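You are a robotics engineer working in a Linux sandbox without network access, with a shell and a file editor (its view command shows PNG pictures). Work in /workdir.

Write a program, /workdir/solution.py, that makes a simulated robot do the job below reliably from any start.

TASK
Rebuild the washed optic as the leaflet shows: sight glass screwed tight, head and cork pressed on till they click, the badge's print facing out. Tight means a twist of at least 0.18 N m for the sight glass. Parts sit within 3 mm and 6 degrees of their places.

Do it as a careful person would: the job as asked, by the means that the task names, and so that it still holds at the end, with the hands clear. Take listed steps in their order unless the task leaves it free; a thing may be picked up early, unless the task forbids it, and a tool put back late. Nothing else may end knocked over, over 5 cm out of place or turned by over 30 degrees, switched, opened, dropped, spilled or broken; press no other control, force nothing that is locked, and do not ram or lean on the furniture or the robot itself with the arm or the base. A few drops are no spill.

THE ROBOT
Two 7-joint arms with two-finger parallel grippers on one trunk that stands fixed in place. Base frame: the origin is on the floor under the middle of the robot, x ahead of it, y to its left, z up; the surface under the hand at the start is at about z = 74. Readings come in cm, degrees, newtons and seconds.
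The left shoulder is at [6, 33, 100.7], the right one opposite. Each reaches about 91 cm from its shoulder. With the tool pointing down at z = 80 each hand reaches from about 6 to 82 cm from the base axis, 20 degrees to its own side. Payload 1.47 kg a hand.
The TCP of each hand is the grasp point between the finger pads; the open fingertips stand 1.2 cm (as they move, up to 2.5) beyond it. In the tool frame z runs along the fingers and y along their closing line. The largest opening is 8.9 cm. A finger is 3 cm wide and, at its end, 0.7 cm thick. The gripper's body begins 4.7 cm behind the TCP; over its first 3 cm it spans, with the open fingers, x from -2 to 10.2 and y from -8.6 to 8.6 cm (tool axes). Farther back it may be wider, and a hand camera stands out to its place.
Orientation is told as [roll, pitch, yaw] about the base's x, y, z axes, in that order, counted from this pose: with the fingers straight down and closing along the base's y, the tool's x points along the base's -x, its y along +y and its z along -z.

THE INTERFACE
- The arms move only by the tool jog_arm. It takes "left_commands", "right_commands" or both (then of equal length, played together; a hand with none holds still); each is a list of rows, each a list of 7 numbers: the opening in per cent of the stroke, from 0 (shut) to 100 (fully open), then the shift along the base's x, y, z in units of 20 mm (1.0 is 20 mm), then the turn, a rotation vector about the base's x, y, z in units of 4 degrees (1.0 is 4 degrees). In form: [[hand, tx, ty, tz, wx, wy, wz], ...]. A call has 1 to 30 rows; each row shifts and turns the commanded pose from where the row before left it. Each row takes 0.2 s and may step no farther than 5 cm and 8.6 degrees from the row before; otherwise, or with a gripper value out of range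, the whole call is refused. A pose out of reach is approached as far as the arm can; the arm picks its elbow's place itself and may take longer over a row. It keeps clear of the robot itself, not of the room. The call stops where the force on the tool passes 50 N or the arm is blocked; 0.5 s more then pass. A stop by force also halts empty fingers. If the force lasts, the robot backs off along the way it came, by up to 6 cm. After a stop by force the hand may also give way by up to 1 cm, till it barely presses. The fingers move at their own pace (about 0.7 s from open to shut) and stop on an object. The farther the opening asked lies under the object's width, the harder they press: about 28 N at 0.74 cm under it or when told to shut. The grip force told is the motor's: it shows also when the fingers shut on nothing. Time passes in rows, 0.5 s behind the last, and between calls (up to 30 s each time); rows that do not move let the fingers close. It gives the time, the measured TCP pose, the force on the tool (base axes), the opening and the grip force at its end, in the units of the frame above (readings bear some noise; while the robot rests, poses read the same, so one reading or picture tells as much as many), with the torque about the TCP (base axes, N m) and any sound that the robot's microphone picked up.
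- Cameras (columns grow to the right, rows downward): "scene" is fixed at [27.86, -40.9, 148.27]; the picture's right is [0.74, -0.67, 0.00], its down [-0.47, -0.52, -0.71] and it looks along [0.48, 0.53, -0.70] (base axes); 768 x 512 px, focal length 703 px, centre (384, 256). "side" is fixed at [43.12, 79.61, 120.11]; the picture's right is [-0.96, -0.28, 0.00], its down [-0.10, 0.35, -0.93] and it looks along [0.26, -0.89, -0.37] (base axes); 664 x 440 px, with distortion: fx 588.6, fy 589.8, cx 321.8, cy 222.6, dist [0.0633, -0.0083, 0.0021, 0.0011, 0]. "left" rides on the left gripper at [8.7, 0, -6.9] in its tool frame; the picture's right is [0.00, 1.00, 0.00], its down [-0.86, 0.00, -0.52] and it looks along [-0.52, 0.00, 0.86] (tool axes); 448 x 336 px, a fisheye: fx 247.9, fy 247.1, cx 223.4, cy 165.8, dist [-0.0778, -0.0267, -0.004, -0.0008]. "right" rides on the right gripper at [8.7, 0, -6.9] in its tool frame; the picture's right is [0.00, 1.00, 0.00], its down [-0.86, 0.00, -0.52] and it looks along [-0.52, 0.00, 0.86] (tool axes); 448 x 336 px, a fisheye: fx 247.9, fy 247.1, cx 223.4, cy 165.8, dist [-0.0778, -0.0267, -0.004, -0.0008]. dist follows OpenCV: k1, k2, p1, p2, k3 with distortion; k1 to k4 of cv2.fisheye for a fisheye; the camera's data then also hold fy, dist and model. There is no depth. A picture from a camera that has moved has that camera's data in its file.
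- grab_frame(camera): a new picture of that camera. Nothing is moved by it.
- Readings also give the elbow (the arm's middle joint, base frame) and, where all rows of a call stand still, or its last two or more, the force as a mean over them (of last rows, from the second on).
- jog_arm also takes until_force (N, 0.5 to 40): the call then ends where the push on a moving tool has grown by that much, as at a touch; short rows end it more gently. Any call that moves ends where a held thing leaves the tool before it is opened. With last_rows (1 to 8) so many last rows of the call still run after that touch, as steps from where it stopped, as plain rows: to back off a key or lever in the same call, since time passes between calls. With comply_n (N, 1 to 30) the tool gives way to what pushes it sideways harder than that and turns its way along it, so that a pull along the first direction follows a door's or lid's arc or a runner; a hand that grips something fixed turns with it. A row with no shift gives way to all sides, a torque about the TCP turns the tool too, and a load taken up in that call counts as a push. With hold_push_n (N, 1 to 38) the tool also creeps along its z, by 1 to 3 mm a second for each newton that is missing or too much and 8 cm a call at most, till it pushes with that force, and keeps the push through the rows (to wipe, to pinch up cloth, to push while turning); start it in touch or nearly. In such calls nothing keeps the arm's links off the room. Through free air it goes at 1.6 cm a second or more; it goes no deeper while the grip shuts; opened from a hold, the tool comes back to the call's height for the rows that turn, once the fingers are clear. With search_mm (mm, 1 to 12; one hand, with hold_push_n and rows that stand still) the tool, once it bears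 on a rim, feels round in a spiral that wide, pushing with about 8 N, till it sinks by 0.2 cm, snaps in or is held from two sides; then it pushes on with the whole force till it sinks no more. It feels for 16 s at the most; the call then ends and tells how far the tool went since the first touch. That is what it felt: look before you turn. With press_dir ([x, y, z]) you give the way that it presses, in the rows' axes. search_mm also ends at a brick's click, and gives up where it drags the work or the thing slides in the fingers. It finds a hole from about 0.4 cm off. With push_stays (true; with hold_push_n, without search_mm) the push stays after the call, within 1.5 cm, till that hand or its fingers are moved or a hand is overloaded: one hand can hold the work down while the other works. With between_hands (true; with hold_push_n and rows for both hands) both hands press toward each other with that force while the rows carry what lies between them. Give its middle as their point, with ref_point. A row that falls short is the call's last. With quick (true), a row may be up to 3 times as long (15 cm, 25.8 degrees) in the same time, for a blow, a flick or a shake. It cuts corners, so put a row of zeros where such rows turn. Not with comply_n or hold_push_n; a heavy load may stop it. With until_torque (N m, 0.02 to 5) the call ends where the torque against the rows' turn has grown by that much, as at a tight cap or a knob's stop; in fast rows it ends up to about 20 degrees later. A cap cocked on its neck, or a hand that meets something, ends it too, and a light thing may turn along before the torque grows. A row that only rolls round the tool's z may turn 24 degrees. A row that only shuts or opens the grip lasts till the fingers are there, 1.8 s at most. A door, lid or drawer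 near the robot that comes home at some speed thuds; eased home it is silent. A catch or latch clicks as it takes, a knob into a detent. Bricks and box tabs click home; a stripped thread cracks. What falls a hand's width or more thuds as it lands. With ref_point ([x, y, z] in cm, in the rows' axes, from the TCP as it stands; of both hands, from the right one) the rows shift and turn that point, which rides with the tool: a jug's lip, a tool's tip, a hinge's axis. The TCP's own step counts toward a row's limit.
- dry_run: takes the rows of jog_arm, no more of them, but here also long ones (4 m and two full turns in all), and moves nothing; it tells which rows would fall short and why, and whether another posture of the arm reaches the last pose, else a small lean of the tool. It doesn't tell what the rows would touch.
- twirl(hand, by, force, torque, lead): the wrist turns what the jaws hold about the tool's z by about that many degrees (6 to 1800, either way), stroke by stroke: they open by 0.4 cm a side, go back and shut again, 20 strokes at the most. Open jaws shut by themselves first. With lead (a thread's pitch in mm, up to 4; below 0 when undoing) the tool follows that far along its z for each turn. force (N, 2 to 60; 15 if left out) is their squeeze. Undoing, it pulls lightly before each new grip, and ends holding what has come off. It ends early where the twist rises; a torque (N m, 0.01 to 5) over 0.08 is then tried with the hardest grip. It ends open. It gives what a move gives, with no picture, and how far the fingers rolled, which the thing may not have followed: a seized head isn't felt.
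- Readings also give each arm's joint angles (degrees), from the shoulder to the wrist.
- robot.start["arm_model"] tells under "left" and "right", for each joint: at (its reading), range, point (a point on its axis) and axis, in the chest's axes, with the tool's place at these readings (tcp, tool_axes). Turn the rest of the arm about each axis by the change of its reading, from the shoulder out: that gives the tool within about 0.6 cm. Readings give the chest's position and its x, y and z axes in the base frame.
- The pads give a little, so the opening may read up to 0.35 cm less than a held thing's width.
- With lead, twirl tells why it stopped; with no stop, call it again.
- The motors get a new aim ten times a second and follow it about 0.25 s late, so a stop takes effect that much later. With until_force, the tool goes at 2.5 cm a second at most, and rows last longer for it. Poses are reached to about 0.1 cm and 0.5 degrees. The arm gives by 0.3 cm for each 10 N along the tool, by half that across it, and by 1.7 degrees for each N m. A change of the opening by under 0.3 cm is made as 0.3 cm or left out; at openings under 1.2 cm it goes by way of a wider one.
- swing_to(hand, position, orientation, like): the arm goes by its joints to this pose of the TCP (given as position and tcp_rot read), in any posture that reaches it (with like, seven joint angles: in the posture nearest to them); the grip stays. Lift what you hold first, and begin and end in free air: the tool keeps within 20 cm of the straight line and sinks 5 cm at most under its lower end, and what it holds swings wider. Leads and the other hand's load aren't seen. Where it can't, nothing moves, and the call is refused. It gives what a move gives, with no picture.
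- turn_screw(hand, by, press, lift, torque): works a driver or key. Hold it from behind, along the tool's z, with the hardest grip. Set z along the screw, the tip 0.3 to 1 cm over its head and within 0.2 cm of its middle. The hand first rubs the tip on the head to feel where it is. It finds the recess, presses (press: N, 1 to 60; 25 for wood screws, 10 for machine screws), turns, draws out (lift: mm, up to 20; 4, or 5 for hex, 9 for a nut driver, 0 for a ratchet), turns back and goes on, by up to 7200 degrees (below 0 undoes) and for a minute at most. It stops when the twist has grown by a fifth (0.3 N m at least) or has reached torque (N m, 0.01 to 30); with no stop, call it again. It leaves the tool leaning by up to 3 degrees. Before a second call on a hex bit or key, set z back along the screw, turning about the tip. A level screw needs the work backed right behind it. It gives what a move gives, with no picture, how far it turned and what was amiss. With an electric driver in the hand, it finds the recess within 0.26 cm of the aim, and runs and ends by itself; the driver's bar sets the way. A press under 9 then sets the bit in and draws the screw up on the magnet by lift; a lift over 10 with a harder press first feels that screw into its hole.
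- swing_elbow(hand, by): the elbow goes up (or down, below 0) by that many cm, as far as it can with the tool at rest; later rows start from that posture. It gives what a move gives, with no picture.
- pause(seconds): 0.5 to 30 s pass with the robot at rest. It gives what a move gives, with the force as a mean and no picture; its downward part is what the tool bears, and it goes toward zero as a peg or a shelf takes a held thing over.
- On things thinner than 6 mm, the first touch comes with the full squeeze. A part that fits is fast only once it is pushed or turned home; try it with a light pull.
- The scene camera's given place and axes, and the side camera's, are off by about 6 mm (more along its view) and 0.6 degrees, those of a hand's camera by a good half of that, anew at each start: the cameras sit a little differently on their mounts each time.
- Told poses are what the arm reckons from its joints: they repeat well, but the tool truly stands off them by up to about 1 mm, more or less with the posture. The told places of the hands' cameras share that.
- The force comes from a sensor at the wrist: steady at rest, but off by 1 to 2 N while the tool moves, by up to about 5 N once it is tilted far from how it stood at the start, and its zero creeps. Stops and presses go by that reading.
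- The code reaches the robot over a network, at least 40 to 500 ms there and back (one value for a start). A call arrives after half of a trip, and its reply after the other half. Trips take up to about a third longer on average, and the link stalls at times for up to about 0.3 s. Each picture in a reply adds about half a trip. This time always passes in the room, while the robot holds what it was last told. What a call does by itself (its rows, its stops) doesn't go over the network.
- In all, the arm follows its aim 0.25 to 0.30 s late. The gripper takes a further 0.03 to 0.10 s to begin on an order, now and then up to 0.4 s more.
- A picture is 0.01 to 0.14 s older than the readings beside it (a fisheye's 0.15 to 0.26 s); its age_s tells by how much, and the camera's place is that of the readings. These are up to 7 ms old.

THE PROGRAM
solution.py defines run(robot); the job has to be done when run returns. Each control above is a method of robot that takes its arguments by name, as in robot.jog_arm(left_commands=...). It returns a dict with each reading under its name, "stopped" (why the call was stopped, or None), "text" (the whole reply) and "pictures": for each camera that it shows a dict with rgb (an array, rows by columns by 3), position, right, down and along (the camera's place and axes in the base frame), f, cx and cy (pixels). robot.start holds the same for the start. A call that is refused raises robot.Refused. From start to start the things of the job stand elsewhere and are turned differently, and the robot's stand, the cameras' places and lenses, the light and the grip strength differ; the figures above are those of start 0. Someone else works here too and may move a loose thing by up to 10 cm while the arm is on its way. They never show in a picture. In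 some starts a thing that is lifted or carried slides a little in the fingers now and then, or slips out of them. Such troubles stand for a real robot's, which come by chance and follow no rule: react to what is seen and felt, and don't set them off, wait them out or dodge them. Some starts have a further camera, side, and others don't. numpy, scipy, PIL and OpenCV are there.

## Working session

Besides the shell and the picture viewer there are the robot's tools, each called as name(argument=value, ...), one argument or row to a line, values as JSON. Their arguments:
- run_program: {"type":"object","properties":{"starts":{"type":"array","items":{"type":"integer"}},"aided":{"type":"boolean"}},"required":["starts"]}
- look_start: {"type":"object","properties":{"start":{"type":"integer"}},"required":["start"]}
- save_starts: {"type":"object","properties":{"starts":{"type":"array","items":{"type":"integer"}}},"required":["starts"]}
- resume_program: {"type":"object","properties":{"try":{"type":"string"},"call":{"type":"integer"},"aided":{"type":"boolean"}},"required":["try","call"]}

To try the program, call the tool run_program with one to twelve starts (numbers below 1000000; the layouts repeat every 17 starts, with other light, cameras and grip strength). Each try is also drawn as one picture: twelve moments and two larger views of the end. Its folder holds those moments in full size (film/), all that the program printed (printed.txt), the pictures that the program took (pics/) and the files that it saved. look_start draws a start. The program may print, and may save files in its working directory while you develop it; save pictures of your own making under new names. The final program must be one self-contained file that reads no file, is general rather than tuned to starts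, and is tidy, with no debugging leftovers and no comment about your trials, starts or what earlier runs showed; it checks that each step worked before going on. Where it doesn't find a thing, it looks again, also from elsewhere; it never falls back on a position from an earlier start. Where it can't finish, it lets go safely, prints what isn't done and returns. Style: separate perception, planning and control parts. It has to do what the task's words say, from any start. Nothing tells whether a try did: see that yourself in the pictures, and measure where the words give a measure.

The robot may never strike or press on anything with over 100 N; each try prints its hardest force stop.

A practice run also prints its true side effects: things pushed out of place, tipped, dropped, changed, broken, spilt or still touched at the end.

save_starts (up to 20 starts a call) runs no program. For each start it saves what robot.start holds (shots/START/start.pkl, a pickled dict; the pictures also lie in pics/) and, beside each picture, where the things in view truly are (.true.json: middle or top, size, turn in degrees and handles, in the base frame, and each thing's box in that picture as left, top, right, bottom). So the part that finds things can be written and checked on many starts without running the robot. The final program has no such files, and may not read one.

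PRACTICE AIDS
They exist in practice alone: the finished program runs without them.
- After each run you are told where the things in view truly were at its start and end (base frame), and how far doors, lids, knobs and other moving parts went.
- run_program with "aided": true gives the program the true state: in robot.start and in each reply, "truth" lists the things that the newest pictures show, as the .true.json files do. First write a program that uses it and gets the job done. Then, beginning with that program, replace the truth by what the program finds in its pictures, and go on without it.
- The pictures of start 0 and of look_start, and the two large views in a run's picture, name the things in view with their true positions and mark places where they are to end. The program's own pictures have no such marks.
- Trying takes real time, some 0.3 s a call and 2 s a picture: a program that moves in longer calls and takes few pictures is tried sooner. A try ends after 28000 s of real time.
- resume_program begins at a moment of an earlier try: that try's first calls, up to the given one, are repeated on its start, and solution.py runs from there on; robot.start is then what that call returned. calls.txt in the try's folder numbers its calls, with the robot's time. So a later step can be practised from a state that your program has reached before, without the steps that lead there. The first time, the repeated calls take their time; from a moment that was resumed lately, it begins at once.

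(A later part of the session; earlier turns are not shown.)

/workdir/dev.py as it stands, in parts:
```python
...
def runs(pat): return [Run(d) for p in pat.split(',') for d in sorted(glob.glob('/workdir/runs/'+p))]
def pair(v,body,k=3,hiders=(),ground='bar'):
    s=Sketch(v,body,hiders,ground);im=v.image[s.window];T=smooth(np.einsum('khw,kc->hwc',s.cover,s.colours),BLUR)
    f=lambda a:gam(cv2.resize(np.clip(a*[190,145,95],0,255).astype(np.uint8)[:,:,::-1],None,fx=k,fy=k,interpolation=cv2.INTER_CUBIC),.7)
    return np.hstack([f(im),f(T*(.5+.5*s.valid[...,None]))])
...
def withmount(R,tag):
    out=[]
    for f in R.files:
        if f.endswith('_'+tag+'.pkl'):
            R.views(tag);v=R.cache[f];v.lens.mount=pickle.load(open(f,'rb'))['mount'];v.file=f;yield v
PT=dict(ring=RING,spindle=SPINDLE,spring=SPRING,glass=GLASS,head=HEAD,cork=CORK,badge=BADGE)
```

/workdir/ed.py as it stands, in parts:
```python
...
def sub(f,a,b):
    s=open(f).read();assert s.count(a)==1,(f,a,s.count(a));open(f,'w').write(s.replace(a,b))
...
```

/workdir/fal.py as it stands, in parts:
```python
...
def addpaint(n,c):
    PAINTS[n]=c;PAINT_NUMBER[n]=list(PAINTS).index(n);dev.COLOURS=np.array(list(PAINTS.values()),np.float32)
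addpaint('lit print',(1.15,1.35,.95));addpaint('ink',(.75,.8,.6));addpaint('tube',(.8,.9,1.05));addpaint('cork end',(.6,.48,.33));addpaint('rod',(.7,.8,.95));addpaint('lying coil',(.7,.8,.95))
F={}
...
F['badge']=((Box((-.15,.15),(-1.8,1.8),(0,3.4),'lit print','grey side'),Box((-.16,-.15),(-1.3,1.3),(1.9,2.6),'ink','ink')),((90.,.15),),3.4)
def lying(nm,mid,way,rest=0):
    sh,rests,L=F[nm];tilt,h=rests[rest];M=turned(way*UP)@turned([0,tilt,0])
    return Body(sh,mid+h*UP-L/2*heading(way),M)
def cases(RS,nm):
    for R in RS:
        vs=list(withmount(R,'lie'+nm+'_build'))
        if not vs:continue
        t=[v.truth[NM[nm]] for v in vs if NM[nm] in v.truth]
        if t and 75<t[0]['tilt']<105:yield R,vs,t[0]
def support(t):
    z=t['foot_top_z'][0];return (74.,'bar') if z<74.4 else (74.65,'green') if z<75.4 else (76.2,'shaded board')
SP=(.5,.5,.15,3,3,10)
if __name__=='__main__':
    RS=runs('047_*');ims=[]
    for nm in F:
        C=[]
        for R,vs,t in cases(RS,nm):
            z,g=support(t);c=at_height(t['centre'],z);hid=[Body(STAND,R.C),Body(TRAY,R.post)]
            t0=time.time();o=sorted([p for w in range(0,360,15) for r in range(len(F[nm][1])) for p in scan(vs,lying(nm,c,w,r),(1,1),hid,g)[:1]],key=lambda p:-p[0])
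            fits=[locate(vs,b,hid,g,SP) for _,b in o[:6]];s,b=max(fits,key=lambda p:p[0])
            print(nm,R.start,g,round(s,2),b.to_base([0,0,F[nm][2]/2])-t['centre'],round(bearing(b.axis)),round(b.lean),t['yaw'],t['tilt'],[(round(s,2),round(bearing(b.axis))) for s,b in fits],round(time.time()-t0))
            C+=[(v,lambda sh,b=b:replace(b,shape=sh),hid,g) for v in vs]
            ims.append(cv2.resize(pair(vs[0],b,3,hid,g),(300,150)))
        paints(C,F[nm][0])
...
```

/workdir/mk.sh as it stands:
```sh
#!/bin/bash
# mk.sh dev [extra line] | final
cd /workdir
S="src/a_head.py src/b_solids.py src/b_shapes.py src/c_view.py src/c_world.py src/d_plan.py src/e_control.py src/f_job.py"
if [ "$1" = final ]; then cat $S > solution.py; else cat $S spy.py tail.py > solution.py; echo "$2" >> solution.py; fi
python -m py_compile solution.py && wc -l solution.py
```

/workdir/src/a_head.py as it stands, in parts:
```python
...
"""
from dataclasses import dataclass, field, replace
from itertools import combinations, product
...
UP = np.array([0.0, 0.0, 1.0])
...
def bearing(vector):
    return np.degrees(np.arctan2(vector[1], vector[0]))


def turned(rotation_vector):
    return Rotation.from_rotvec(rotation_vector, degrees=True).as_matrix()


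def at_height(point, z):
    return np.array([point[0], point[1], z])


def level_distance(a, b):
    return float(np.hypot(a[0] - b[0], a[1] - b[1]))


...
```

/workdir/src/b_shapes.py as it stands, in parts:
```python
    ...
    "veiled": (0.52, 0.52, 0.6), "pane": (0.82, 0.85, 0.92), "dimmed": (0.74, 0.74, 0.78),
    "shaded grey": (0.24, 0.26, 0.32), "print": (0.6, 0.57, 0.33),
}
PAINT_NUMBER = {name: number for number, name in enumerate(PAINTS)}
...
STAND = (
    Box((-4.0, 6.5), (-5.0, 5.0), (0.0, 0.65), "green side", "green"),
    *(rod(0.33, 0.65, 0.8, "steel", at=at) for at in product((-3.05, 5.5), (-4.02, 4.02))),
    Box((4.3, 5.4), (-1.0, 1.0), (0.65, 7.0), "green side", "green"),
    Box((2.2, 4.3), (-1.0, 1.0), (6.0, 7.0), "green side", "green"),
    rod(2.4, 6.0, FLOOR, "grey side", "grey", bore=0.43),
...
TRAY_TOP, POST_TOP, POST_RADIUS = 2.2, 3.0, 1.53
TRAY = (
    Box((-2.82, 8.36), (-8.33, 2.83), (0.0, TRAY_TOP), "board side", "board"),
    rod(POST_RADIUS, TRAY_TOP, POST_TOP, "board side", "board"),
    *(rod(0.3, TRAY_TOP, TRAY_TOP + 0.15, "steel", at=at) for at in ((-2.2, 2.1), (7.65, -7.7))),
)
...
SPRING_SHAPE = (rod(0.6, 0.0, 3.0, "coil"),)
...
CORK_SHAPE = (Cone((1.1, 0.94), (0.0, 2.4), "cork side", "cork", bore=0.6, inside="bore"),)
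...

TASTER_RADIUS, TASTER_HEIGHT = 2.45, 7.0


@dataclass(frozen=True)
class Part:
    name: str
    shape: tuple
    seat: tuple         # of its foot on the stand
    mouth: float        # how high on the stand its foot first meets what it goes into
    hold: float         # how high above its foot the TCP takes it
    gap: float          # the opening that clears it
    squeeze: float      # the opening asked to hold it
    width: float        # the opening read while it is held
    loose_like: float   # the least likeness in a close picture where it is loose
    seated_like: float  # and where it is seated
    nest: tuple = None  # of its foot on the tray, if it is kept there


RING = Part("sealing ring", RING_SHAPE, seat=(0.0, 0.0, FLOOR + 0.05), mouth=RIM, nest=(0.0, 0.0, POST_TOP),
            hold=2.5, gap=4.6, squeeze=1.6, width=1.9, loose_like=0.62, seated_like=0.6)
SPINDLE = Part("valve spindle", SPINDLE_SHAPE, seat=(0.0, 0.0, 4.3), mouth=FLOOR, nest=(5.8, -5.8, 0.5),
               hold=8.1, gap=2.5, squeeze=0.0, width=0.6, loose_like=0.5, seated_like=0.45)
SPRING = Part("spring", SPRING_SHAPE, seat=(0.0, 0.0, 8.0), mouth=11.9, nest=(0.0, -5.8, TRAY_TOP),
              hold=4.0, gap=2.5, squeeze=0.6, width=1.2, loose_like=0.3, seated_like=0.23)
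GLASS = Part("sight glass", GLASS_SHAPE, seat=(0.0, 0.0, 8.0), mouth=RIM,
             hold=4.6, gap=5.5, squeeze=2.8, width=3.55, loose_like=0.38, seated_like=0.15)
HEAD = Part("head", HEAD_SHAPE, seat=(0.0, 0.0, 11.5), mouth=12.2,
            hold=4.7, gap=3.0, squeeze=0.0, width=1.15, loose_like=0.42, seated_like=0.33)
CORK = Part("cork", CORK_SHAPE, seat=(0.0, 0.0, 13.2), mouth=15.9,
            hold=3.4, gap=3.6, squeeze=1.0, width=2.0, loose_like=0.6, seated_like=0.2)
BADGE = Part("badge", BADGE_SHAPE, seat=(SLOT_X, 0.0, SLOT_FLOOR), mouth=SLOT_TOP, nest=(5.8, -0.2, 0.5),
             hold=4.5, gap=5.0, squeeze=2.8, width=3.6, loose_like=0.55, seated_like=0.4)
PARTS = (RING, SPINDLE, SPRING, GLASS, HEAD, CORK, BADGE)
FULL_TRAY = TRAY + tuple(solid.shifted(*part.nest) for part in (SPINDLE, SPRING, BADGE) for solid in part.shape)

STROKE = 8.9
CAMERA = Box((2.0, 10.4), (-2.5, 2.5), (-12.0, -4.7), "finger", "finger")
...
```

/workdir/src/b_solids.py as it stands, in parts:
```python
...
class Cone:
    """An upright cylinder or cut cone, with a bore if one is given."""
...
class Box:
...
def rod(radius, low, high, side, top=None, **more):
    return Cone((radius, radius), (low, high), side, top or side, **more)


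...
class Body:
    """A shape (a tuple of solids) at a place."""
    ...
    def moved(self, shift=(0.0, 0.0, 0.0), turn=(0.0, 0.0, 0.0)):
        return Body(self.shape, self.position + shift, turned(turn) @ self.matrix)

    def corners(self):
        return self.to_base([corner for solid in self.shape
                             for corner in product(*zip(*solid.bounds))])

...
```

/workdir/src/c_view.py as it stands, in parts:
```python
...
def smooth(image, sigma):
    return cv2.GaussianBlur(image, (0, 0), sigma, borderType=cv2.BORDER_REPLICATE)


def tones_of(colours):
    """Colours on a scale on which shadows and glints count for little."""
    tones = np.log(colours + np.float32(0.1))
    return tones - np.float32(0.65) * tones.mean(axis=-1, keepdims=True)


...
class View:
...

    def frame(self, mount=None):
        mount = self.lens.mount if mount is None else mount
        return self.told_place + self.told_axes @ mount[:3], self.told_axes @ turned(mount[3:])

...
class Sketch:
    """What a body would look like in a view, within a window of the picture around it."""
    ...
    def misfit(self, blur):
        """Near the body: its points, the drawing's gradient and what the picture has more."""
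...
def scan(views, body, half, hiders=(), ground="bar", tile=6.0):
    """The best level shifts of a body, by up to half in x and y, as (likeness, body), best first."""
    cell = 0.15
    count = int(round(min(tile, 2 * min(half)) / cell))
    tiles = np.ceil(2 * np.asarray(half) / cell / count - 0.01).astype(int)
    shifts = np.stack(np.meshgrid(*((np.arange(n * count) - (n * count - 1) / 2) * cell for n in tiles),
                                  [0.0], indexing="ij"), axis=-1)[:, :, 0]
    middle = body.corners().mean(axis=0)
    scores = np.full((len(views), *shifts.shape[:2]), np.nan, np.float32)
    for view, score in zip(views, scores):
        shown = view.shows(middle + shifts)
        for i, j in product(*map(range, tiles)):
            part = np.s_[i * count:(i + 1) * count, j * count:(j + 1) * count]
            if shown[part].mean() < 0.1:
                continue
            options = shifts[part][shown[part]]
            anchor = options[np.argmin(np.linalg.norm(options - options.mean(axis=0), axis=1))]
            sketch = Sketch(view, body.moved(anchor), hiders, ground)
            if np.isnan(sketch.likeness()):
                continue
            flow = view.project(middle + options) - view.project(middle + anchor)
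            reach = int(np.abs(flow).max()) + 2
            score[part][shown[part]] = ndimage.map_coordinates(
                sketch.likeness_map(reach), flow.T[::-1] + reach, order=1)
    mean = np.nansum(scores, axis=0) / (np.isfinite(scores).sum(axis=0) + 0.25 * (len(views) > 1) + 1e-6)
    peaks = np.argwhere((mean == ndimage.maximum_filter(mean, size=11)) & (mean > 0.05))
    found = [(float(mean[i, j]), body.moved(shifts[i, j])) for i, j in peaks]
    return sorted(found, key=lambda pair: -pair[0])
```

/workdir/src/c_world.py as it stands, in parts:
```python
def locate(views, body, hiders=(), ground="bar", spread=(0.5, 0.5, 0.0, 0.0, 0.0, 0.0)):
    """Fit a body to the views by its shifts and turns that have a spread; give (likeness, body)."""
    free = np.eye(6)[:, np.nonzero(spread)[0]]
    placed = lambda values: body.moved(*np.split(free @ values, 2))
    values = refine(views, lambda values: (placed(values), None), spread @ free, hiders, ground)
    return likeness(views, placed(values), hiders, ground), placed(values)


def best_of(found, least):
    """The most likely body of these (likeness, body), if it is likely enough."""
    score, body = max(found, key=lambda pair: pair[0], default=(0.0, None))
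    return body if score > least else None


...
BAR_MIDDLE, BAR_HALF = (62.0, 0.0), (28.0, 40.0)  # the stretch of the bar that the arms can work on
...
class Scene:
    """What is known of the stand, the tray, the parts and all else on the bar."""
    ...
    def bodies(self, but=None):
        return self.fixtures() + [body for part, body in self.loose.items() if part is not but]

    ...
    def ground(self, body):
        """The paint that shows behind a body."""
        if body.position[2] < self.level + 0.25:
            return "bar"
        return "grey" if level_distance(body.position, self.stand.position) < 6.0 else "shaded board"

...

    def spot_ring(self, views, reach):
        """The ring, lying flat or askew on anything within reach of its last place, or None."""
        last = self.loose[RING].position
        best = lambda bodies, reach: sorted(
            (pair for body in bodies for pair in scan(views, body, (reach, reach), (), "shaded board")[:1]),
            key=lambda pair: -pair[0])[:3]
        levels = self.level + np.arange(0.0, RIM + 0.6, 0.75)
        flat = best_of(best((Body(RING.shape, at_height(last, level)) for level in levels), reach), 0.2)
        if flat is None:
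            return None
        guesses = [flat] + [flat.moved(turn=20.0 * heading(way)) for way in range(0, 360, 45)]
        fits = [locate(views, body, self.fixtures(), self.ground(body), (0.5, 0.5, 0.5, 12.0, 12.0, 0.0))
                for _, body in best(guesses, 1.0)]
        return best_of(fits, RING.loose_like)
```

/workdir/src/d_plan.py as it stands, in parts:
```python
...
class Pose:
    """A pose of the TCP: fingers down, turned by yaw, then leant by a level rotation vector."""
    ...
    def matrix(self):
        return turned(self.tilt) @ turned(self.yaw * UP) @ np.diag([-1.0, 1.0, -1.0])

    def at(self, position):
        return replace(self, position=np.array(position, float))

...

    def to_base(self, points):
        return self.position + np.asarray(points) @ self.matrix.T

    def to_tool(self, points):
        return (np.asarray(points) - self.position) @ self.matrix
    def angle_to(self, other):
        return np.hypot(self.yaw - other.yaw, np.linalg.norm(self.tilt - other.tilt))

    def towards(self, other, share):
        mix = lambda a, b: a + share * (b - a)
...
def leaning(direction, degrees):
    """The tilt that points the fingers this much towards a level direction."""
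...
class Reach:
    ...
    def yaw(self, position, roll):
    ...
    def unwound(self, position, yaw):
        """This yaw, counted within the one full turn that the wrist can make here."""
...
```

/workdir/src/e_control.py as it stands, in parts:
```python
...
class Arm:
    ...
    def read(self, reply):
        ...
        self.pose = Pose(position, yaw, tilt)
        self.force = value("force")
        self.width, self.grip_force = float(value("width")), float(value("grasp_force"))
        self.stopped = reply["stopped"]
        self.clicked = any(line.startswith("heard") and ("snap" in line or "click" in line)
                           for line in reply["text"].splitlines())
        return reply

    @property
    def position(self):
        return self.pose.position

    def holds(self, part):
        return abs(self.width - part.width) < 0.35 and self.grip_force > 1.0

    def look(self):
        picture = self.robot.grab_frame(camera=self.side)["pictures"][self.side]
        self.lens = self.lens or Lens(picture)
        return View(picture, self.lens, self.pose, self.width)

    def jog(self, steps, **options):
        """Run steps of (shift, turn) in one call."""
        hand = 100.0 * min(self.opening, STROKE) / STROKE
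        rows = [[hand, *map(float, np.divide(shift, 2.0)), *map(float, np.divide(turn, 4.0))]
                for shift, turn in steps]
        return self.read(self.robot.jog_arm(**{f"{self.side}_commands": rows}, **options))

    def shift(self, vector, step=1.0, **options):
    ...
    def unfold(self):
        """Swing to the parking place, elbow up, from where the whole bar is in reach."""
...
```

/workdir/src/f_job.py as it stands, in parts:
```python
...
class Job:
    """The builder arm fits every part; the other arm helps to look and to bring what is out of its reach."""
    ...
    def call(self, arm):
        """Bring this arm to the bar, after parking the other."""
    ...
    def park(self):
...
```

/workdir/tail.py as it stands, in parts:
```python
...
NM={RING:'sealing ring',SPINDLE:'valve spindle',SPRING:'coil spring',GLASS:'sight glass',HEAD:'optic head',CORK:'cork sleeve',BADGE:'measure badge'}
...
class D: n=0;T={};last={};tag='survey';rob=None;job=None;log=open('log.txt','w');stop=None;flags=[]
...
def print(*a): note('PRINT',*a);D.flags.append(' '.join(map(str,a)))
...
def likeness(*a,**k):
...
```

View /workdir/v/a.png

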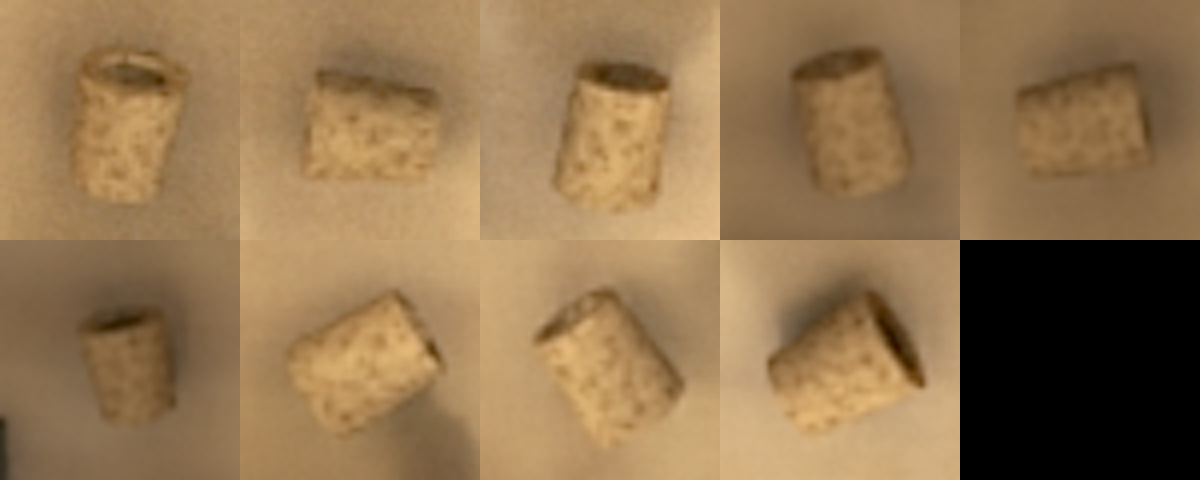

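```bash
cd /workdir && python - <<'E'
import re
s=open('fal.py').read()
a=s.index("addpaint('lit print'");b=s.index("def lying")
s=s[:a]+'''addpaint('lit print',(1.38,1.44,.91));addpaint('ink',(.85,.86,.55));addpaint('tube',(.92,.96,1.06));addpaint('cork end',(.7,.6,.39));addpaint('rod',(.74,.84,.98));addpaint('lying coil',(.62,.7,.88))
F={}
F['cork']=((Cone((1.1,.94),(0,2.4),'cork side','cork end',bore=.6,inside='bore'),Cone((.95,.79),(.05,2.35),'cork','cork side',at=(-.25,0),bore=0.78)),((93.8,1.1),),2.4)
F['glass']=((rod(1.78,0,.55,'grey side',bore=1.58,inside='grey side'),rod(2.,.55,1.27,'shaded grey','grey side',bore=1.58,inside='grey side'),rod(1.8,1.27,4.2,'tube','tube',bore=1.5,inside='tube')),((95.,2.1),),4.2)
F['spring']=((rod(.6,0,3,'lying coil'),),((90.,.6),),3.)
F['spindle']=((rod(.3,0,7.6,'rod'),rod(.8,3.2,3.7,'white','white side')),((97.3,1.27),(81.,.3)),7.6)
F['badge']=((Box((-.15,.15),(-1.8,1.8),(0,3.4),'ink','ink'),Box((-.16,-.15),(-1.5,1.5),(.3,3.1),'lit print','ink'),Box((-.17,-.16),(-1.3,1.3),(1.9,2.6),'ink','ink')),((90.,.15),),3.4)
import copy
def soft(v,s):
    if not s:return v
    w=copy.copy(v);w.image=smooth(v.image,s);w.tones=tones_of(w.image);return w
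def cost(vs,b,hid,g):
    r=np.concatenate([Sketch(v,b,hid,g).misfit(0)[2] for v in vs]);return np.log1p((r**2).mean(1)/.12**2).mean()
'''+s[b:]
s=s.replace("z=t['foot_top_z'][0];return (74.,'bar') if z<74.4 else (74.65,'green') if z<75.4 else","z=t['centre'][2];return (74.,'bar') if z<75.2 or 'glass' in t['name'] else (74.65,'green') if z<76 else")
a=s.index("if __name__")
s=s[:a]+'''if __name__=='__main__':
    RS=runs('047_*')
    for nm in sys.argv[1:]:
      for sg in (0,1.5):
        for R,vs,t in cases(RS,nm):
            vs=[soft(v,sg) for v in vs];z,g=support(t);c=at_height(t['centre'],z);hid=[Body(STAND,R.C),Body(TRAY,R.post)]+[Body(PT[k].shape,np.array(R.T[NM[k]]['centre'])-[0,0,h]) for k,h in (('spindle',3.8),) if R.start==1]
            o=sorted([p for w in range(0,360,15) for r in range(len(F[nm][1])) for p in scan(vs,lying(nm,c,w,r),(1,1),hid,g)[:1]],key=lambda p:-p[0])
            s,b=locate(vs,o[0][1],hid,g,SP);m=at_height(b.to_base([0,0,F[nm][2]/2]),z);w=bearing(b.axis)
            fits=[locate(vs,lying(nm,m,w+d,r),hid,g,SP) for d in ((0,180,90,270) if nm=='badge' else (0,180)) for r in range(len(F[nm][1]))]
            print(nm,sg,R.start,g,round(o[0][0],2),b.to_base([0,0,F[nm][2]/2])-t['centre'],t['tilt'],[(round(s,2),round(cost(vs,b,hid,g)*100,1),round(bearing(b.axis)),round(b.lean)) for s,b in fits])
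'''
open('fal.py','w').write(s)
E
(python fal.py cork glass spring > v/o1.txt & python fal.py spindle badge > v/o2.txt; wait); cat v/o1.txt v/o2.txt | sed 's/np.float32//g; s/np.float64//g'
```

```text
cork 0 1 bar 0.7 [-0.04 -0.09  0.09] 93 [(0.76, (29.0), 167, 87), (0.77, (27.1), -14, 93)]
cork 0 2 bar 0.72 [-0.05  0.01 -0.14] 93 [(0.8, (22.2), -171, 93), (0.78, (23.4), 11, 88)]
cork 0 6 bar 0.68 [-0.01  0.04 -0.04] 93 [(0.75, (23.1), 122, 94), (0.71, (24.8), -57, 86)]
cork 1.5 1 bar 0.73 [-0.   -0.07  0.1 ] 93 [(0.8, (9.8), 166, 88), (0.8, (9.1), -14, 92)]
cork 1.5 2 bar 0.73 [-0.04  0.02 -0.17] 93 [(0.83, (8.5), -171, 93), (0.81, (9.3), 12, 89)]
cork 1.5 6 bar 0.72 [-0.02  0.04 -0.1 ] 93 [(0.78, (7.5), 123, 93), (0.73, (8.7), -55, 87)]
glass 0 2 bar 0.68 [ 0.18 -0.04  0.04] 95 [(0.76, (30.5), -81, 97), (-0.24, (42.7), 96, 92)]
glass 0 6 bar 0.64 [-0.02 -0.05  0.01] 95 [(0.72, (29.2), -80, 96), (-0.25, (35.8), 99, 87)]
glass 1.5 2 bar 0.7 [ 0.16 -0.06  0.01] 95 [(0.79, (15.3), -82, 96), (-0.25, (23.0), 96, 92)]
glass 1.5 6 bar 0.66 [-0.01 -0.05  0.  ] 95 [(0.74, (11.7), -80, 95), (-0.26, (16.2), 99, 88)]
spring 0 1 shaded board 0.21 [-0.19 -0.87  0.15] 90 [(0.09, (51.0), 76, 88), (0.09, (51.3), -104, 90)]
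spring 0 4 shaded board 0.3 [ 0.03  0.12 -0.27] 90 [(0.32, (60.4), 16, 91), (0.32, (60.3), -164, 91)]
spring 0 6 green 0.79 [-1.22  0.52 -0.29] 90 [(0.58, (57.2), 114, 92), (0.59, (55.7), -67, 86)]
spring 1.5 1 shaded board 0.32 [-0.09 -0.    0.24] 90 [(0.35, (26.0), 77, 84), (0.37, (25.8), -106, 90)]
spring 1.5 4 shaded board 0.42 [ 0.02  0.12 -0.25] 90 [(0.45, (27.8), 16, 91), (0.46, (27.8), -164, 91)]
spring 1.5 6 green 0.79 [-1.44  0.53 -0.35] 90 [(0.65, (16.3), 107, 91), (0.66, (16.8), -69, 85)]
spindle 0 11 shaded board 0.34 [-0.21  0.12 -0.02] 97 [(0.46, (77.2), 160, 98), (0.37, (76.8), 165, 82), (0.18, (81.7), -14, 100), (0.25, (80.0), -19, 81)]
spindle 0 4 shaded board 0.42 [ 0.1   0.07 -0.01] 98 [(0.49, (52.6), 143, 103), (0.49, (52.2), 145, 97), (0.44, (52.1), -31, 95), (0.3, (59.2), -38, 76)]
spindle 0 5 shaded board 0.47 [-0.06 -0.1  -0.08] 97 [(0.51, (56.2), 149, 96), (0.47, (58.0), 151, 86), (0.41, (65.9), -28, 96), (0.27, (64.8), -30, 80)]
spindle 1.5 11 shaded board 0.47 [-0.19  0.11 -0.04] 97 [(0.62, (32.7), 160, 98), (0.53, (33.9), 164, 84), (0.35, (39.1), -17, 95), (0.41, (36.9), -20, 82)]
spindle 1.5 4 shaded board 0.5 [ 0.11  0.03 -0.  ] 98 [(0.61, (21.8), 143, 104), (0.58, (22.5), 149, 89), (0.52, (21.7), -29, 93), (0.4, (27.7), -37, 76)]
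spindle 1.5 5 shaded board 0.56 [-0.05 -0.07 -0.03] 97 [(0.64, (25.0), 148, 96), (0.57, (26.4), 152, 85), (0.52, (30.2), -28, 95), (0.39, (31.1), -32, 80)]
badge 0 11 bar 0.61 [-0.01  0.02 -0.04] 90 [(0.63, (56.7), 72, 91), (0.58, (61.6), -108, 89), (0.57, (63.3), 164, 88), (0.57, (64.1), -17, 91)]
badge 0 2 bar 0.66 [ 0.03  0.07 -0.19] 90 [(0.69, (38.4), -2, 88), (0.58, (51.1), 178, 95), (0.63, (50.8), 88, 88), (0.63, (50.6), -93, 93)]
badge 0 4 bar 0.81 [-0.04  0.01  0.06] 90 [(0.83, (32.4), -7, 90), (0.77, (40.2), 174, 89), (0.8, (41.2), 83, 89), (0.79, (42.1), -98, 96)]
badge 0 5 bar 0.74 [0.03 0.02 0.02] 90 [(0.8, (21.3), -59, 92), (0.74, (32.1), 121, 88), (0.75, (33.1), 33, 87), (0.74, (33.0), -150, 94)]
badge 0 6 bar 0.65 [-0.02  0.1  -0.02] 90 [(0.71, (42.6), -163, 91), (0.65, (49.7), 17, 91), (0.67, (49.0), -71, 95), (0.66, (49.3), 107, 86)]
badge 1.5 11 bar 0.83 [-0.1   0.02  0.09] 90 [(0.82, (9.8), 72, 91), (0.78, (14.1), -107, 87), (0.77, (14.7), 162, 88), (0.75, (15.7), -20, 90)]
badge 1.5 2 bar 0.75 [ 0.04  0.08 -0.19] 90 [(0.78, (10.6), -2, 88), (0.67, (15.5), 178, 93), (0.73, (17.5), 88, 88), (0.72, (17.0), -93, 93)]
badge 1.5 4 bar 0.87 [-0.07  0.01  0.17] 90 [(0.87, (8.7), -7, 90), (0.83, (14.2), 173, 90), (0.86, (14.1), 83, 89), (0.85, (14.5), -98, 95)]
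badge 1.5 5 bar 0.78 [0.05 0.01 0.06] 90 [(0.84, (6.4), -59, 91), (0.79, (11.5), 122, 88), (0.8, (12.5), 33, 87), (0.79, (12.5), -149, 93)]
badge 1.5 6 bar 0.77 [-0.03  0.11 -0.04] 90 [(0.84, (7.2), -163, 92), (0.77, (12.0), 18, 92), (0.8, (12.4), -71, 96), (0.79, (12.7), 107, 85)]
```

```bash
cd /workdir && cat > x_hor.py <<'E'
def build(self):
    for arm in reversed(self.arms):arm.unfold()
    builtins.print(D.rob.start['arm_model']['left']['range'],self.arms[0].reach.hand_length,self.arms[0].reach.length)
    def dry(arm,poses):
        st=[];p=arm.pose
        for q in poses:
            a=p.angle_to(q);n=int(max(1,np.ceil(a/20),np.ceil(np.linalg.norm(q.position-p.position)/12)));ps=[p.towards(q,k/n) for k in range(n+1)]
            st+=[(b.position-a.position,Rotation.from_matrix(b.matrix@a.matrix.T).as_rotvec(degrees=True)) for a,b in zip(ps,ps[1:])];p=q
        d=D.rob.dry_run(**{arm.side+'_commands':[[50.,*map(float,s/2),*map(float,t/4)] for s,t in st]});return d['text'][:170].replace('\n',' ')
    for arm in self.arms:
        self.call(arm);r=arm.reach;s=r.sign
        for x,y,z,lean,way in ((56.5,3,84,90,0),(51.9,8,83.5,90,0),(51.9,-12,83.5,90,0),(66.5,3,84,90,0),(42,0,77.5,70,0),(48,16*s,77.5,70,0),(48,-16*s,77.5,70,0),(42,16*s,77.5,70,0),(45,0,77.5,70,-35*s)):
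            if s<0 and lean==90 and y>0:continue
            p=np.array([x,y,z]);g=Pose(p,r.unwound(p,way+180),leaning(way,lean));o=[]
            for roll in (20,320):
                a=np.array([66,12*s,90.]);o.append(dry(arm,[Pose(a,r.yaw(a,roll)),g.at(at_height(p,90)),g]))
            builtins.print(arm.side[0],p,lean,way,o)
    self.park()
Job.build=build
E
./mk.sh dev "$(cat x_hor.py)"
```

```text
1672 solution.py
```

run_program(
  starts=[0],
  aided=true,
)

```text
start 0: the program ran to its end; ended at 23 s after 38 calls; force stops 0; side effects: none; picture: runs/048_start0/film.png
truly, at the start (base frame, cm): sealing ring middle [63.5, 26.2, 77.2], turned 91.0 degrees; valve spindle middle [69.5, 20.0, 78.3], turned 90.0 degrees; coil spring middle [63.7, 20.0, 77.7], turned 90.0 degrees; measure badge middle [69.5, 25.6, 76.2], turned -90.0 degrees; sight glass middle [65.2, -12.3, 76.1], turned -94.0 degrees; optic head middle [73.6, 8.0, 76.2], turned -17.0 degrees; cork sleeve middle [80.1, 3.7, 75.2], turned 122.0 degrees; thumb nut middle [62.0, 55.0, 91.2], turned -90.0 degrees; tasting glass middle [58.0, -20.5, 77.5], turned 90.0 degrees; top cover middle [62.0, 60.0, 90.5], turned -90.0 degrees
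truly, at the end (base frame, cm): sealing ring middle [63.5, 26.2, 77.2], turned 91.0 degrees; valve spindle middle [69.5, 20.0, 78.3], turned 90.0 degrees; coil spring middle [63.7, 20.0, 77.7], turned 90.0 degrees; measure badge middle [69.5, 25.6, 76.2], turned -90.0 degrees; sight glass middle [65.2, -12.3, 76.1], turned -94.0 degrees; optic head middle [73.6, 8.0, 76.2], turned -17.0 degrees; cork sleeve middle [80.1, 3.7, 75.2], turned 122.0 degrees; thumb nut middle [62.0, 55.0, 91.2], turned -90.0 degrees; top cover middle [62.0, 60.0, 90.5], turned -90.0 degrees; thumb nut middle [62.0, 65.0, 91.2], turned -90.0 degrees; steel barrel middle [62.0, 60.0, 83.7], turned -90.0 degrees; piston middle [62.0, 60.0, 87.6], turned -90.0 degrees
[[-175.0, 175.0], [-116.0, 118.0], [-175.0, 175.0], [-3.0, 181.0], [-175.0, 175.0], [-95.0, 178.0], [-175.0, 175.0]] 24.681574 64.88854702727389
l [56.5  3.  84. ] 90 0 ['every row is in reach', 'every row is in reach']
l [51.9  8.  83.5] 90 0 ['every row is in reach', 'every row is in reach']
l [ 51.9 -12.   83.5] 90 0 ['every row is in reach', 'every row is in reach']
l [66.5  3.  84. ] 90 0 ['every row is in reach', 'every row is in reach']
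l [42.   0.  77.5] 70 0 ['every row is in reach', 'every row is in reach']
l [48.  16.  77.5] 70 0 ['every row is in reach', 'every row is in reach']
l [ 48.  -16.   77.5] 70 0 ['every row is in reach', 'every row is in reach']
l [42.  16.  77.5] 70 0 ['every row is in reach', 'every row is in reach']
l [45.   0.  77.5] 70 -35.0 ['every row is in reach', 'every row is in reach']
r [ 51.9 -12.   83.5] 90 0 ['every row is in reach', 'every row is in reach']
r [42.   0.  77.5] 70 0 ['every row is in reach', 'every row is in reach']
r [ 48.  -16.   77.5] 70 0 ['every row is in reach', 'every row is in reach']
r [48.  16.  77.5] 70 0 ['every row is in reach', 'every row is in reach']
r [ 42.  -16.   77.5] 70 0 ['every row is in reach', 'every row is in reach']
r [45.   0.  77.5] 70 35.0 ['every row is in reach', 'every row is in reach']
23s taps {} ['The optic is rebuilt.']
```

```bash
cd /workdir && cat ed.py && cat > p1.py <<'E'
from ed import *
sub(H,'from dataclasses import','from copy import copy\nfrom dataclasses import')
sub(S,'''    def to_base(self, points):
        return self.position + np.asarray(points) @ self.matrix.T

    def to_own''','''    @property
    def lies(self):
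        return self.lean > 45.0

    @property
    def middle(self):
        return self.corners().mean(axis=0)

    def to_base(self, points):
        return self.position + np.asarray(points) @ self.matrix.T

    def to_own''')
sub(B,'''"print": (0.6, 0.57, 0.33),
''','''"print": (0.6, 0.57, 0.33), "lit print": (1.38, 1.44, 0.91),
    "ink": (0.85, 0.86, 0.55), "tube": (0.92, 0.96, 1.06), "stem": (0.74, 0.84, 0.98),
''')
sub(B,'''TASTER_RADIUS, TASTER_HEIGHT = 2.45, 7.0

''','''TASTER_RADIUS, TASTER_HEIGHT = 2.45, 7.0


@dataclass(frozen=True)
class Fallen:
    """A part that lies on its side, with its own -x uppermost."""
    shape: tuple        # as the light then paints it
    rests: tuple        # the ways it can lie: the lean of its axis and the height of its foot
    depth: float        # how far past its axis the fingertips go
    hold: float         # how far from its foot the middle of the fingers takes it
    like: float         # the least likeness in close pictures
    turns: tuple = (0.0, 180.0)  # that leave it looking much the same

    def body(self, under, way, rest):
        """As it lies with its middle above this point and its top pointing this way."""
        lean, height = rest
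        body = Body(self.shape, under + height * UP, turned(way * UP) @ turned([0.0, lean, 0.0]))
        return body.moved(at_height(under - body.middle, 0.0))


FALLEN_SPINDLE = Fallen((rod(0.3, 0.0, 7.6, "stem"), rod(0.8, 3.2, 3.7, "white", "white side")),
                        rests=((97.3, 1.27), (81.0, 0.3)), depth=0.3, hold=6.3, like=0.42)
FALLEN_SPRING = Fallen(SPRING_SHAPE, rests=((90.0, 0.6),), depth=0.5, hold=2.6, like=0.3, turns=(0.0,))
FALLEN_GLASS = Fallen((rod(1.78, 0.0, 0.55, "grey side", bore=1.58, inside="grey side"),
                       rod(2.0, 0.55, 1.27, "shaded grey", "grey side", bore=1.58, inside="grey side"),
                       rod(1.8, 1.27, 4.2, "tube", bore=1.5, inside="tube")),
                      rests=((95.0, 2.1),), depth=1.2, hold=3.4, like=0.55, turns=(0.0,))
FALLEN_CORK = Fallen((replace(CORK_SHAPE[0], top="cork side"),
                      Cone((0.95, 0.79), (0.05, 2.35), "cork", "cork side", bore=0.78, at=(-0.25, 0.0))),
                     rests=((93.8, 1.1),), depth=0.7, hold=2.3, like=0.62)
FALLEN_BADGE = Fallen((Box((-0.15, 0.15), (-1.8, 1.8), (0.0, 3.4), "ink", "ink"),
                       Box((-0.16, -0.15), (-1.5, 1.5), (0.3, 3.1), "lit print", "ink"),
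                       Box((-0.17, -0.16), (-1.3, 1.3), (1.9, 2.6), "ink", "ink")),
                      rests=((90.0, 0.15),), depth=0.25, hold=3.1, like=0.6, turns=(0.0, 90.0, 180.0, 270.0))

''')
sub(B,'''if it is kept there
''','''if it is kept there
    fallen: Fallen = None  # if it can fall over
''')
sub(B,'loose_like=0.5, seated_like=0.45)','loose_like=0.5, seated_like=0.45, fallen=FALLEN_SPINDLE)')
sub(B,'loose_like=0.3, seated_like=0.23)','loose_like=0.3, seated_like=0.23, fallen=FALLEN_SPRING)')
sub(B,'loose_like=0.38, seated_like=0.15)','loose_like=0.38, seated_like=0.15, fallen=FALLEN_GLASS)')
sub(B,'loose_like=0.6, seated_like=0.2)','loose_like=0.6, seated_like=0.2, fallen=FALLEN_CORK)')
sub(B,'loose_like=0.55, seated_like=0.4)','loose_like=0.55, seated_like=0.4, fallen=FALLEN_BADGE)')
sub(V,'''    def frame(self, mount=None):''','''    def softened(self):
        """This view with fine grain and glints evened out."""
        view = copy(self)
        view.image = smooth(self.image, 1.5)
        view.tones = tones_of(view.image)
        return view

    def frame(self, mount=None):''')
sub(V,"    middle = body.corners().mean(axis=0)\n","    middle = body.middle\n")
sub(W,'''    def spot_ring(self''','''    def fallen_on(self, views, part, surface, half, ground):
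        """The likeliest way for the part to lie on a level surface, within half of this point of it."""
        fallen, hiders = part.fallen, self.bodies(but=part)
        rough = sorted((pair for way in range(0, 360, 24) for pair in scan(
            views, fallen.body(surface, way, fallen.rests[0]), half, hiders, ground, tile=8.0)[:3]),
            key=lambda pair: -pair[0])
        places = []
        for _, body in rough:
            if all(level_distance(body.middle, other.middle) > 2.0 for other in places):
                places.append(body)
        fit = lambda body: locate(views, body, hiders, ground, (0.5, 0.5, 0.0, 0.0, 0.0, 10.0))
        body = best_of(map(fit, places[:4]), 0.0)
        return [fit(fallen.body(at_height(body.middle, surface[2]), bearing(body.axis) + turn, rest))
                for turn in fallen.turns for rest in fallen.rests] if body else []

    def or_fallen(self, views, part, upright, near, half):
        """The part lying on the tray or on this stretch of the bar, unless this upright body is likelier."""
        if not part.fallen:
            return upright
        views = [view.softened() for view in views]
        found = (self.fallen_on(views, part, at_height(near, self.level), half, "bar")
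                 + self.fallen_on(views, part, self.tray.to_base([2.8, -2.8, TRAY_TOP]), (6.0, 6.0), "shaded board"))
        least = likeness(views, upright, self.bodies(but=part), self.ground(upright)) if upright else 0.0
        return best_of(found, max(least, part.fallen.like)) or upright

    def spot_ring(self''')
E
python p1.py && cat > t14.py <<'E'
from dev import *
RS=runs('047_*');LEN=dict(cork=2.4,glass=4.2,spring=3,spindle=7.6,badge=3.4)
def scene_of(R,T):
    s=Scene();s.stand=Body(STAND,R.C);s.tray=Body(TRAY,R.post)
    for k in ('glass','head','cork','spring','spindle','badge'):
        t=T[NM[k]]
        if t['tilt']<8:s.loose[PT[k]]=Body(PT[k].shape,np.array(t['centre'])-[0,0,LEN.get(k,4.4)/2])
    return s
for R in RS:
    T=dict(R.T)
    for tag in ('lost_survey',)+tuple('lie'+n+'_build' for n in LEN):
        for v in withmount(R,tag):T.update(v.truth)
    for nm in sys.argv[2:]:
        part=PT[nm];t=T[NM[nm]];s=scene_of(R,T)
        if not 75<t['tilt']<105:continue
        far=sys.argv[1]=='far'
        vs=[v.softened() for v in withmount(R,'lost_survey' if far else 'lie'+nm+'_build')][:6]
        c=np.array(t['centre']);near,half=(BAR_MIDDLE,BAR_HALF) if far else (c+[1,1,0],(12,12));t0=time.time();out=[]
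        for surf,h,g in ((at_height(near,74.),half,'bar'),(s.tray.to_base([2.8,-2.8,TRAY_TOP]),(6,6),'shaded board')):
            log=[];lo=locate
            def spy(*a):r=lo(*a);log.append(r);return r
            s.fallen_on.__func__.__globals__['locate']=spy
            s.fallen_on(vs,part,surf,h,g);s.fallen_on.__func__.__globals__['locate']=lo
            out.append(' '.join(f"{a:.2f}"+(f"*{bearing(b.axis):.0f}" if np.linalg.norm(b.middle-c)<1 else '') for a,b in log))
        print(nm,R.start,c,' | '.join(out),f'{time.time()-t0:.0f}s',flush=True)
E
(python t14.py near cork glass spring spindle badge > v/o1.txt 2>&1 & python t14.py far cork glass spring spindle badge > v/o2.txt 2>&1; wait); sort v/o1.txt; echo; sort v/o2.txt
```

```text
W='src/c_world.py';P='src/d_plan.py';J='src/f_job.py';C='src/e_control.py';V='src/c_view.py';S='src/b_shapes.py';B='src/b_solids.py';H='src/a_head.py';T='tail.py'
def sub(f,a,b):
    s=open(f).read();assert s.count(a)==1,(f,a,s.count(a));open(f,'w').write(s.replace(a,b))
def between(f,a,b,new):
    """replace from the start of a up to (not including) b"""
    s=open(f).read();assert s.count(a)==1,(f,a,s.count(a));i=s.index(a);j=s.index(b,i+1) if b else len(s);open(f,'w').write(s[:i]+new+s[j:])
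python3.13: can't open file '/workdir/t14.py': [Errno 2] No such file or directory

python3.13: can't open file '/workdir/t14.py': [Errno 2] No such file or directoryTraceback (most recent call last):
  File "/workdir/p1.py", line 3, in <module>
    sub(S,'''    def to_base(self, points):
    ~~~^^^^^^^^^^^^^^^^^^^^^^^^^^^^^^^^^^^^
            return self.position + np.asarray(points) @ self.matrix.T
            ^^^^^^^^^^^^^^^^^^^^^^^^^^^^^^^^^^^^^^^^^^^^^^^^^^^^^^^^^
    ...<11 lines>...
    
    
        def to_own''')
        ^^^^^^^^^^^^^^
  File "/workdir/ed.py", line 3, in sub
    s=open(f).read();assert s.count(a)==1,(f,a,s.count(a));open(f,'w').write(s.replace(a,b))
                            ^^^^^^^^^^^^^
AssertionError: ('src/b_shapes.py', '    def to_base(self, points):\n        return self.position + np.asarray(points) @ self.matrix.T\n\n    def to_own', 0)
```

```bash
cd /workdir && sed -i "s/^sub(H,.*$/S,B=B,S/" p1.py && python p1.py && head -12 src/a_head.py | tail -5; cat > t14.py <<'E'
from dev import *
RS=runs('047_*');LEN=dict(cork=2.4,glass=4.2,spring=3,spindle=7.6,badge=3.4)
def scene_of(R,T):
    s=Scene();s.stand=Body(STAND,R.C);s.tray=Body(TRAY,R.post)
    for k in ('glass','head','cork','spring','spindle','badge'):
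        t=T[NM[k]]
        if t['tilt']<8:s.loose[PT[k]]=Body(PT[k].shape,np.array(t['centre'])-[0,0,LEN.get(k,4.4)/2])
    return s
for R in RS:
    T=dict(R.T)
    for tag in ('lost_survey',)+tuple('lie'+n+'_build' for n in LEN):
        for v in withmount(R,tag):T.update(v.truth)
    for nm in sys.argv[2:]:
        part=PT[nm];t=T[NM[nm]];s=scene_of(R,T)
        if not 75<t['tilt']<105:continue
        far=sys.argv[1]=='far'
        vs=[v.softened() for v in withmount(R,'lost_survey' if far else 'lie'+nm+'_build')][:6]
        c=np.array(t['centre']);near,half=(BAR_MIDDLE,BAR_HALF) if far else (c+[1,1,0],(12,12));t0=time.time();out=[]
        for surf,h,g in ((at_height(near,74.),half,'bar'),(s.tray.to_base([2.8,-2.8,TRAY_TOP]),(6,6),'shaded board')):
            log=[];lo=locate
            def spy(*a):r=lo(*a);log.append(r);return r
            s.fallen_on.__func__.__globals__['locate']=spy
            s.fallen_on(vs,part,surf,h,g);s.fallen_on.__func__.__globals__['locate']=lo
            out.append(' '.join(f"{a:.2f}"+(f"*{bearing(b.axis):.0f}" if np.linalg.norm(b.middle-c)<1 else '') for a,b in log))
        print(nm,R.start,c,' | '.join(out),f'{time.time()-t0:.0f}s',flush=True)
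E
(timeout 560 python t14.py near cork glass spring spindle badge > v/o1.txt 2>&1 & timeout 560 python t14.py far cork glass spring spindle badge > v/o2.txt 2>&1; wait); sort v/o1.txt; echo; sort v/o2.txt
```

```text
from copy import copy
from dataclasses import dataclass, field, replace
from itertools import combinations, product

import cv2
badge 11 [69.4 18.4 74.1] 0.84*72 0.00 0.00 0.00 0.83*71 0.77*162 0.78*-108 0.73*-17 | 0.61 0.61 0.59 0.58 0.61 0.57 0.62 0.61 19s
badge 2 [65.3 33.5 74.1] 0.79*-2 0.00 0.00 0.45 0.79*-2 0.71*88 0.66*179 0.71*-92 | 0.31 0.26 0.25 0.22 0.31 0.31 0.31 0.32 15s
badge 4 [74.5  9.1 74.1] 0.85*83 0.00 0.00 0.00 0.85*83 0.83*173 0.85*-98 0.88*-7 | 0.69 0.55 0.53 0.49 0.68 0.67 0.66 0.66 18s
badge 5 [71.1 28.1 74.1] 0.84*-59 0.14 0.25 0.00 0.84*-59 0.81*32 0.79*122 0.79*-148 | 0.43 0.31 0.25 0.31 0.42 0.37 0.38 0.41 13s
badge 6 [74.8 28.9 74.1] 0.84*-163 0.00 0.00 0.00 0.84*-163 0.79*-72 0.73*17 0.79*107 | 0.60 0.50 0.44 0.57 0.51 0.45 0.56 15s
cork 1 [60.7 -5.7 75. ] 0.79*166 0.12 0.10 0.00 0.80*166 0.78*-15 | 0.74 0.54 0.66 0.72 0.75 0.72 14s
cork 2 [64.8 -5.2 75. ] 0.74*13 0.02 0.50 -0.39 0.73*12 0.81*-170 | 0.75 0.73 0.53 0.68 0.74 0.71 14s
cork 6 [46.7 -5.9 75. ] 0.76*123 0.41 0.33 0.33 0.76*123 0.63*-56 | 0.80 0.63 0.73 0.59 0.79 0.79 13s
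glass 2 [47.8 -6.3 76. ] 0.79*-80 -0.04 0.23 0.31 0.79*-81 | 0.27 0.35 0.31 0.26 0.35 18s
glass 6 [51.  7. 76.] 0.73*-87 0.28 0.53 0.49 0.74*-81 | 0.24 -0.11 0.18 0.02 0.23 21s
spindle 11 [61.1 17.2 77. ] 0.29 0.40 0.36 0.40 0.30 0.19 0.21 0.29 | 0.62*160 0.06 0.17 0.16 0.61*160 0.50*164 0.51*-17 0.56*-22 21s
spindle 4 [63.4  7.1 76.9] 0.45 0.44 0.37 0.44 0.44 0.45 0.45 0.44 | 0.63*145 0.35 0.19 0.16 0.63*145 0.53*151 0.51*-29 0.56*-36 21s
spindle 5 [60.5 16.9 77. ] 0.18 0.11 0.59 0.50 0.58 0.55 0.57 0.60 | 0.66*145 0.12 0.24 0.21 0.65*145 0.55*151 0.53*-29 0.57*-34 22s
spring 1 [69.  16.2 76.8] 0.64 0.56 0.56 0.51 0.64 | -0.02 0.26 0.20 0.16 0.24 15s
spring 4 [67.6  3.4 76.8] 0.57 0.64 0.82 0.50 0.82 | 0.33 0.44*16 0.19 0.19 0.44*16 14s
spring 6 [66.1 10.9 75.4] 0.72 0.55 0.63 0.66 0.70 | 0.44 0.16 0.10 0.02 0.34 13s

badge 11 [69.4 18.4 74.1] 0.54 0.00 0.00 0.00 0.51 0.51 0.42 0.45 | 0.69 0.60 0.50 0.49 0.52 0.61 0.54 73s
badge 2 [65.3 33.5 74.1] 0.69*84 0.52 0.00 0.28 0.67*87 0.56*175 0.67*-92 0.78*-3 | 0.63 0.63 0.55 0.13 0.63 0.63 0.64 0.60 69s
cork 1 [60.7 -5.7 75. ] 0.84*-101 0.59 0.68 0.68 0.84*-102 0.80*75 | 0.75 0.75 0.73 0.74 0.75 0.73 67s
cork 2 [64.8 -5.2 75. ] 0.70*-95 0.78 0.66 0.64 0.74 0.77 | 0.73 0.68 0.76 0.69 0.76 0.74 65s
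glass 2 [47.8 -6.3 76. ] 0.82*-80 0.57 0.52 0.55 0.82*-80 | 0.38 0.47 0.32 0.23 0.47 79s
spindle 11 [61.1 17.2 77. ] 0.12 0.50 0.27 0.14 0.51 0.52 0.53 0.51 | 0.66*160 0.37 0.30 0.23 0.66*160 0.59*169 0.61*-12 0.61*-21 75s
spring 1 [69.  16.2 76.8] 0.53 0.54 0.68 0.30 0.70 | 0.30 0.14 0.19 0.14 0.11 64s
spring 4 [67.6  3.4 76.8] 0.37 0.42 0.50 0.42 0.50 | 0.42*-166 0.34 0.34 0.25 0.42*-165 59s
```

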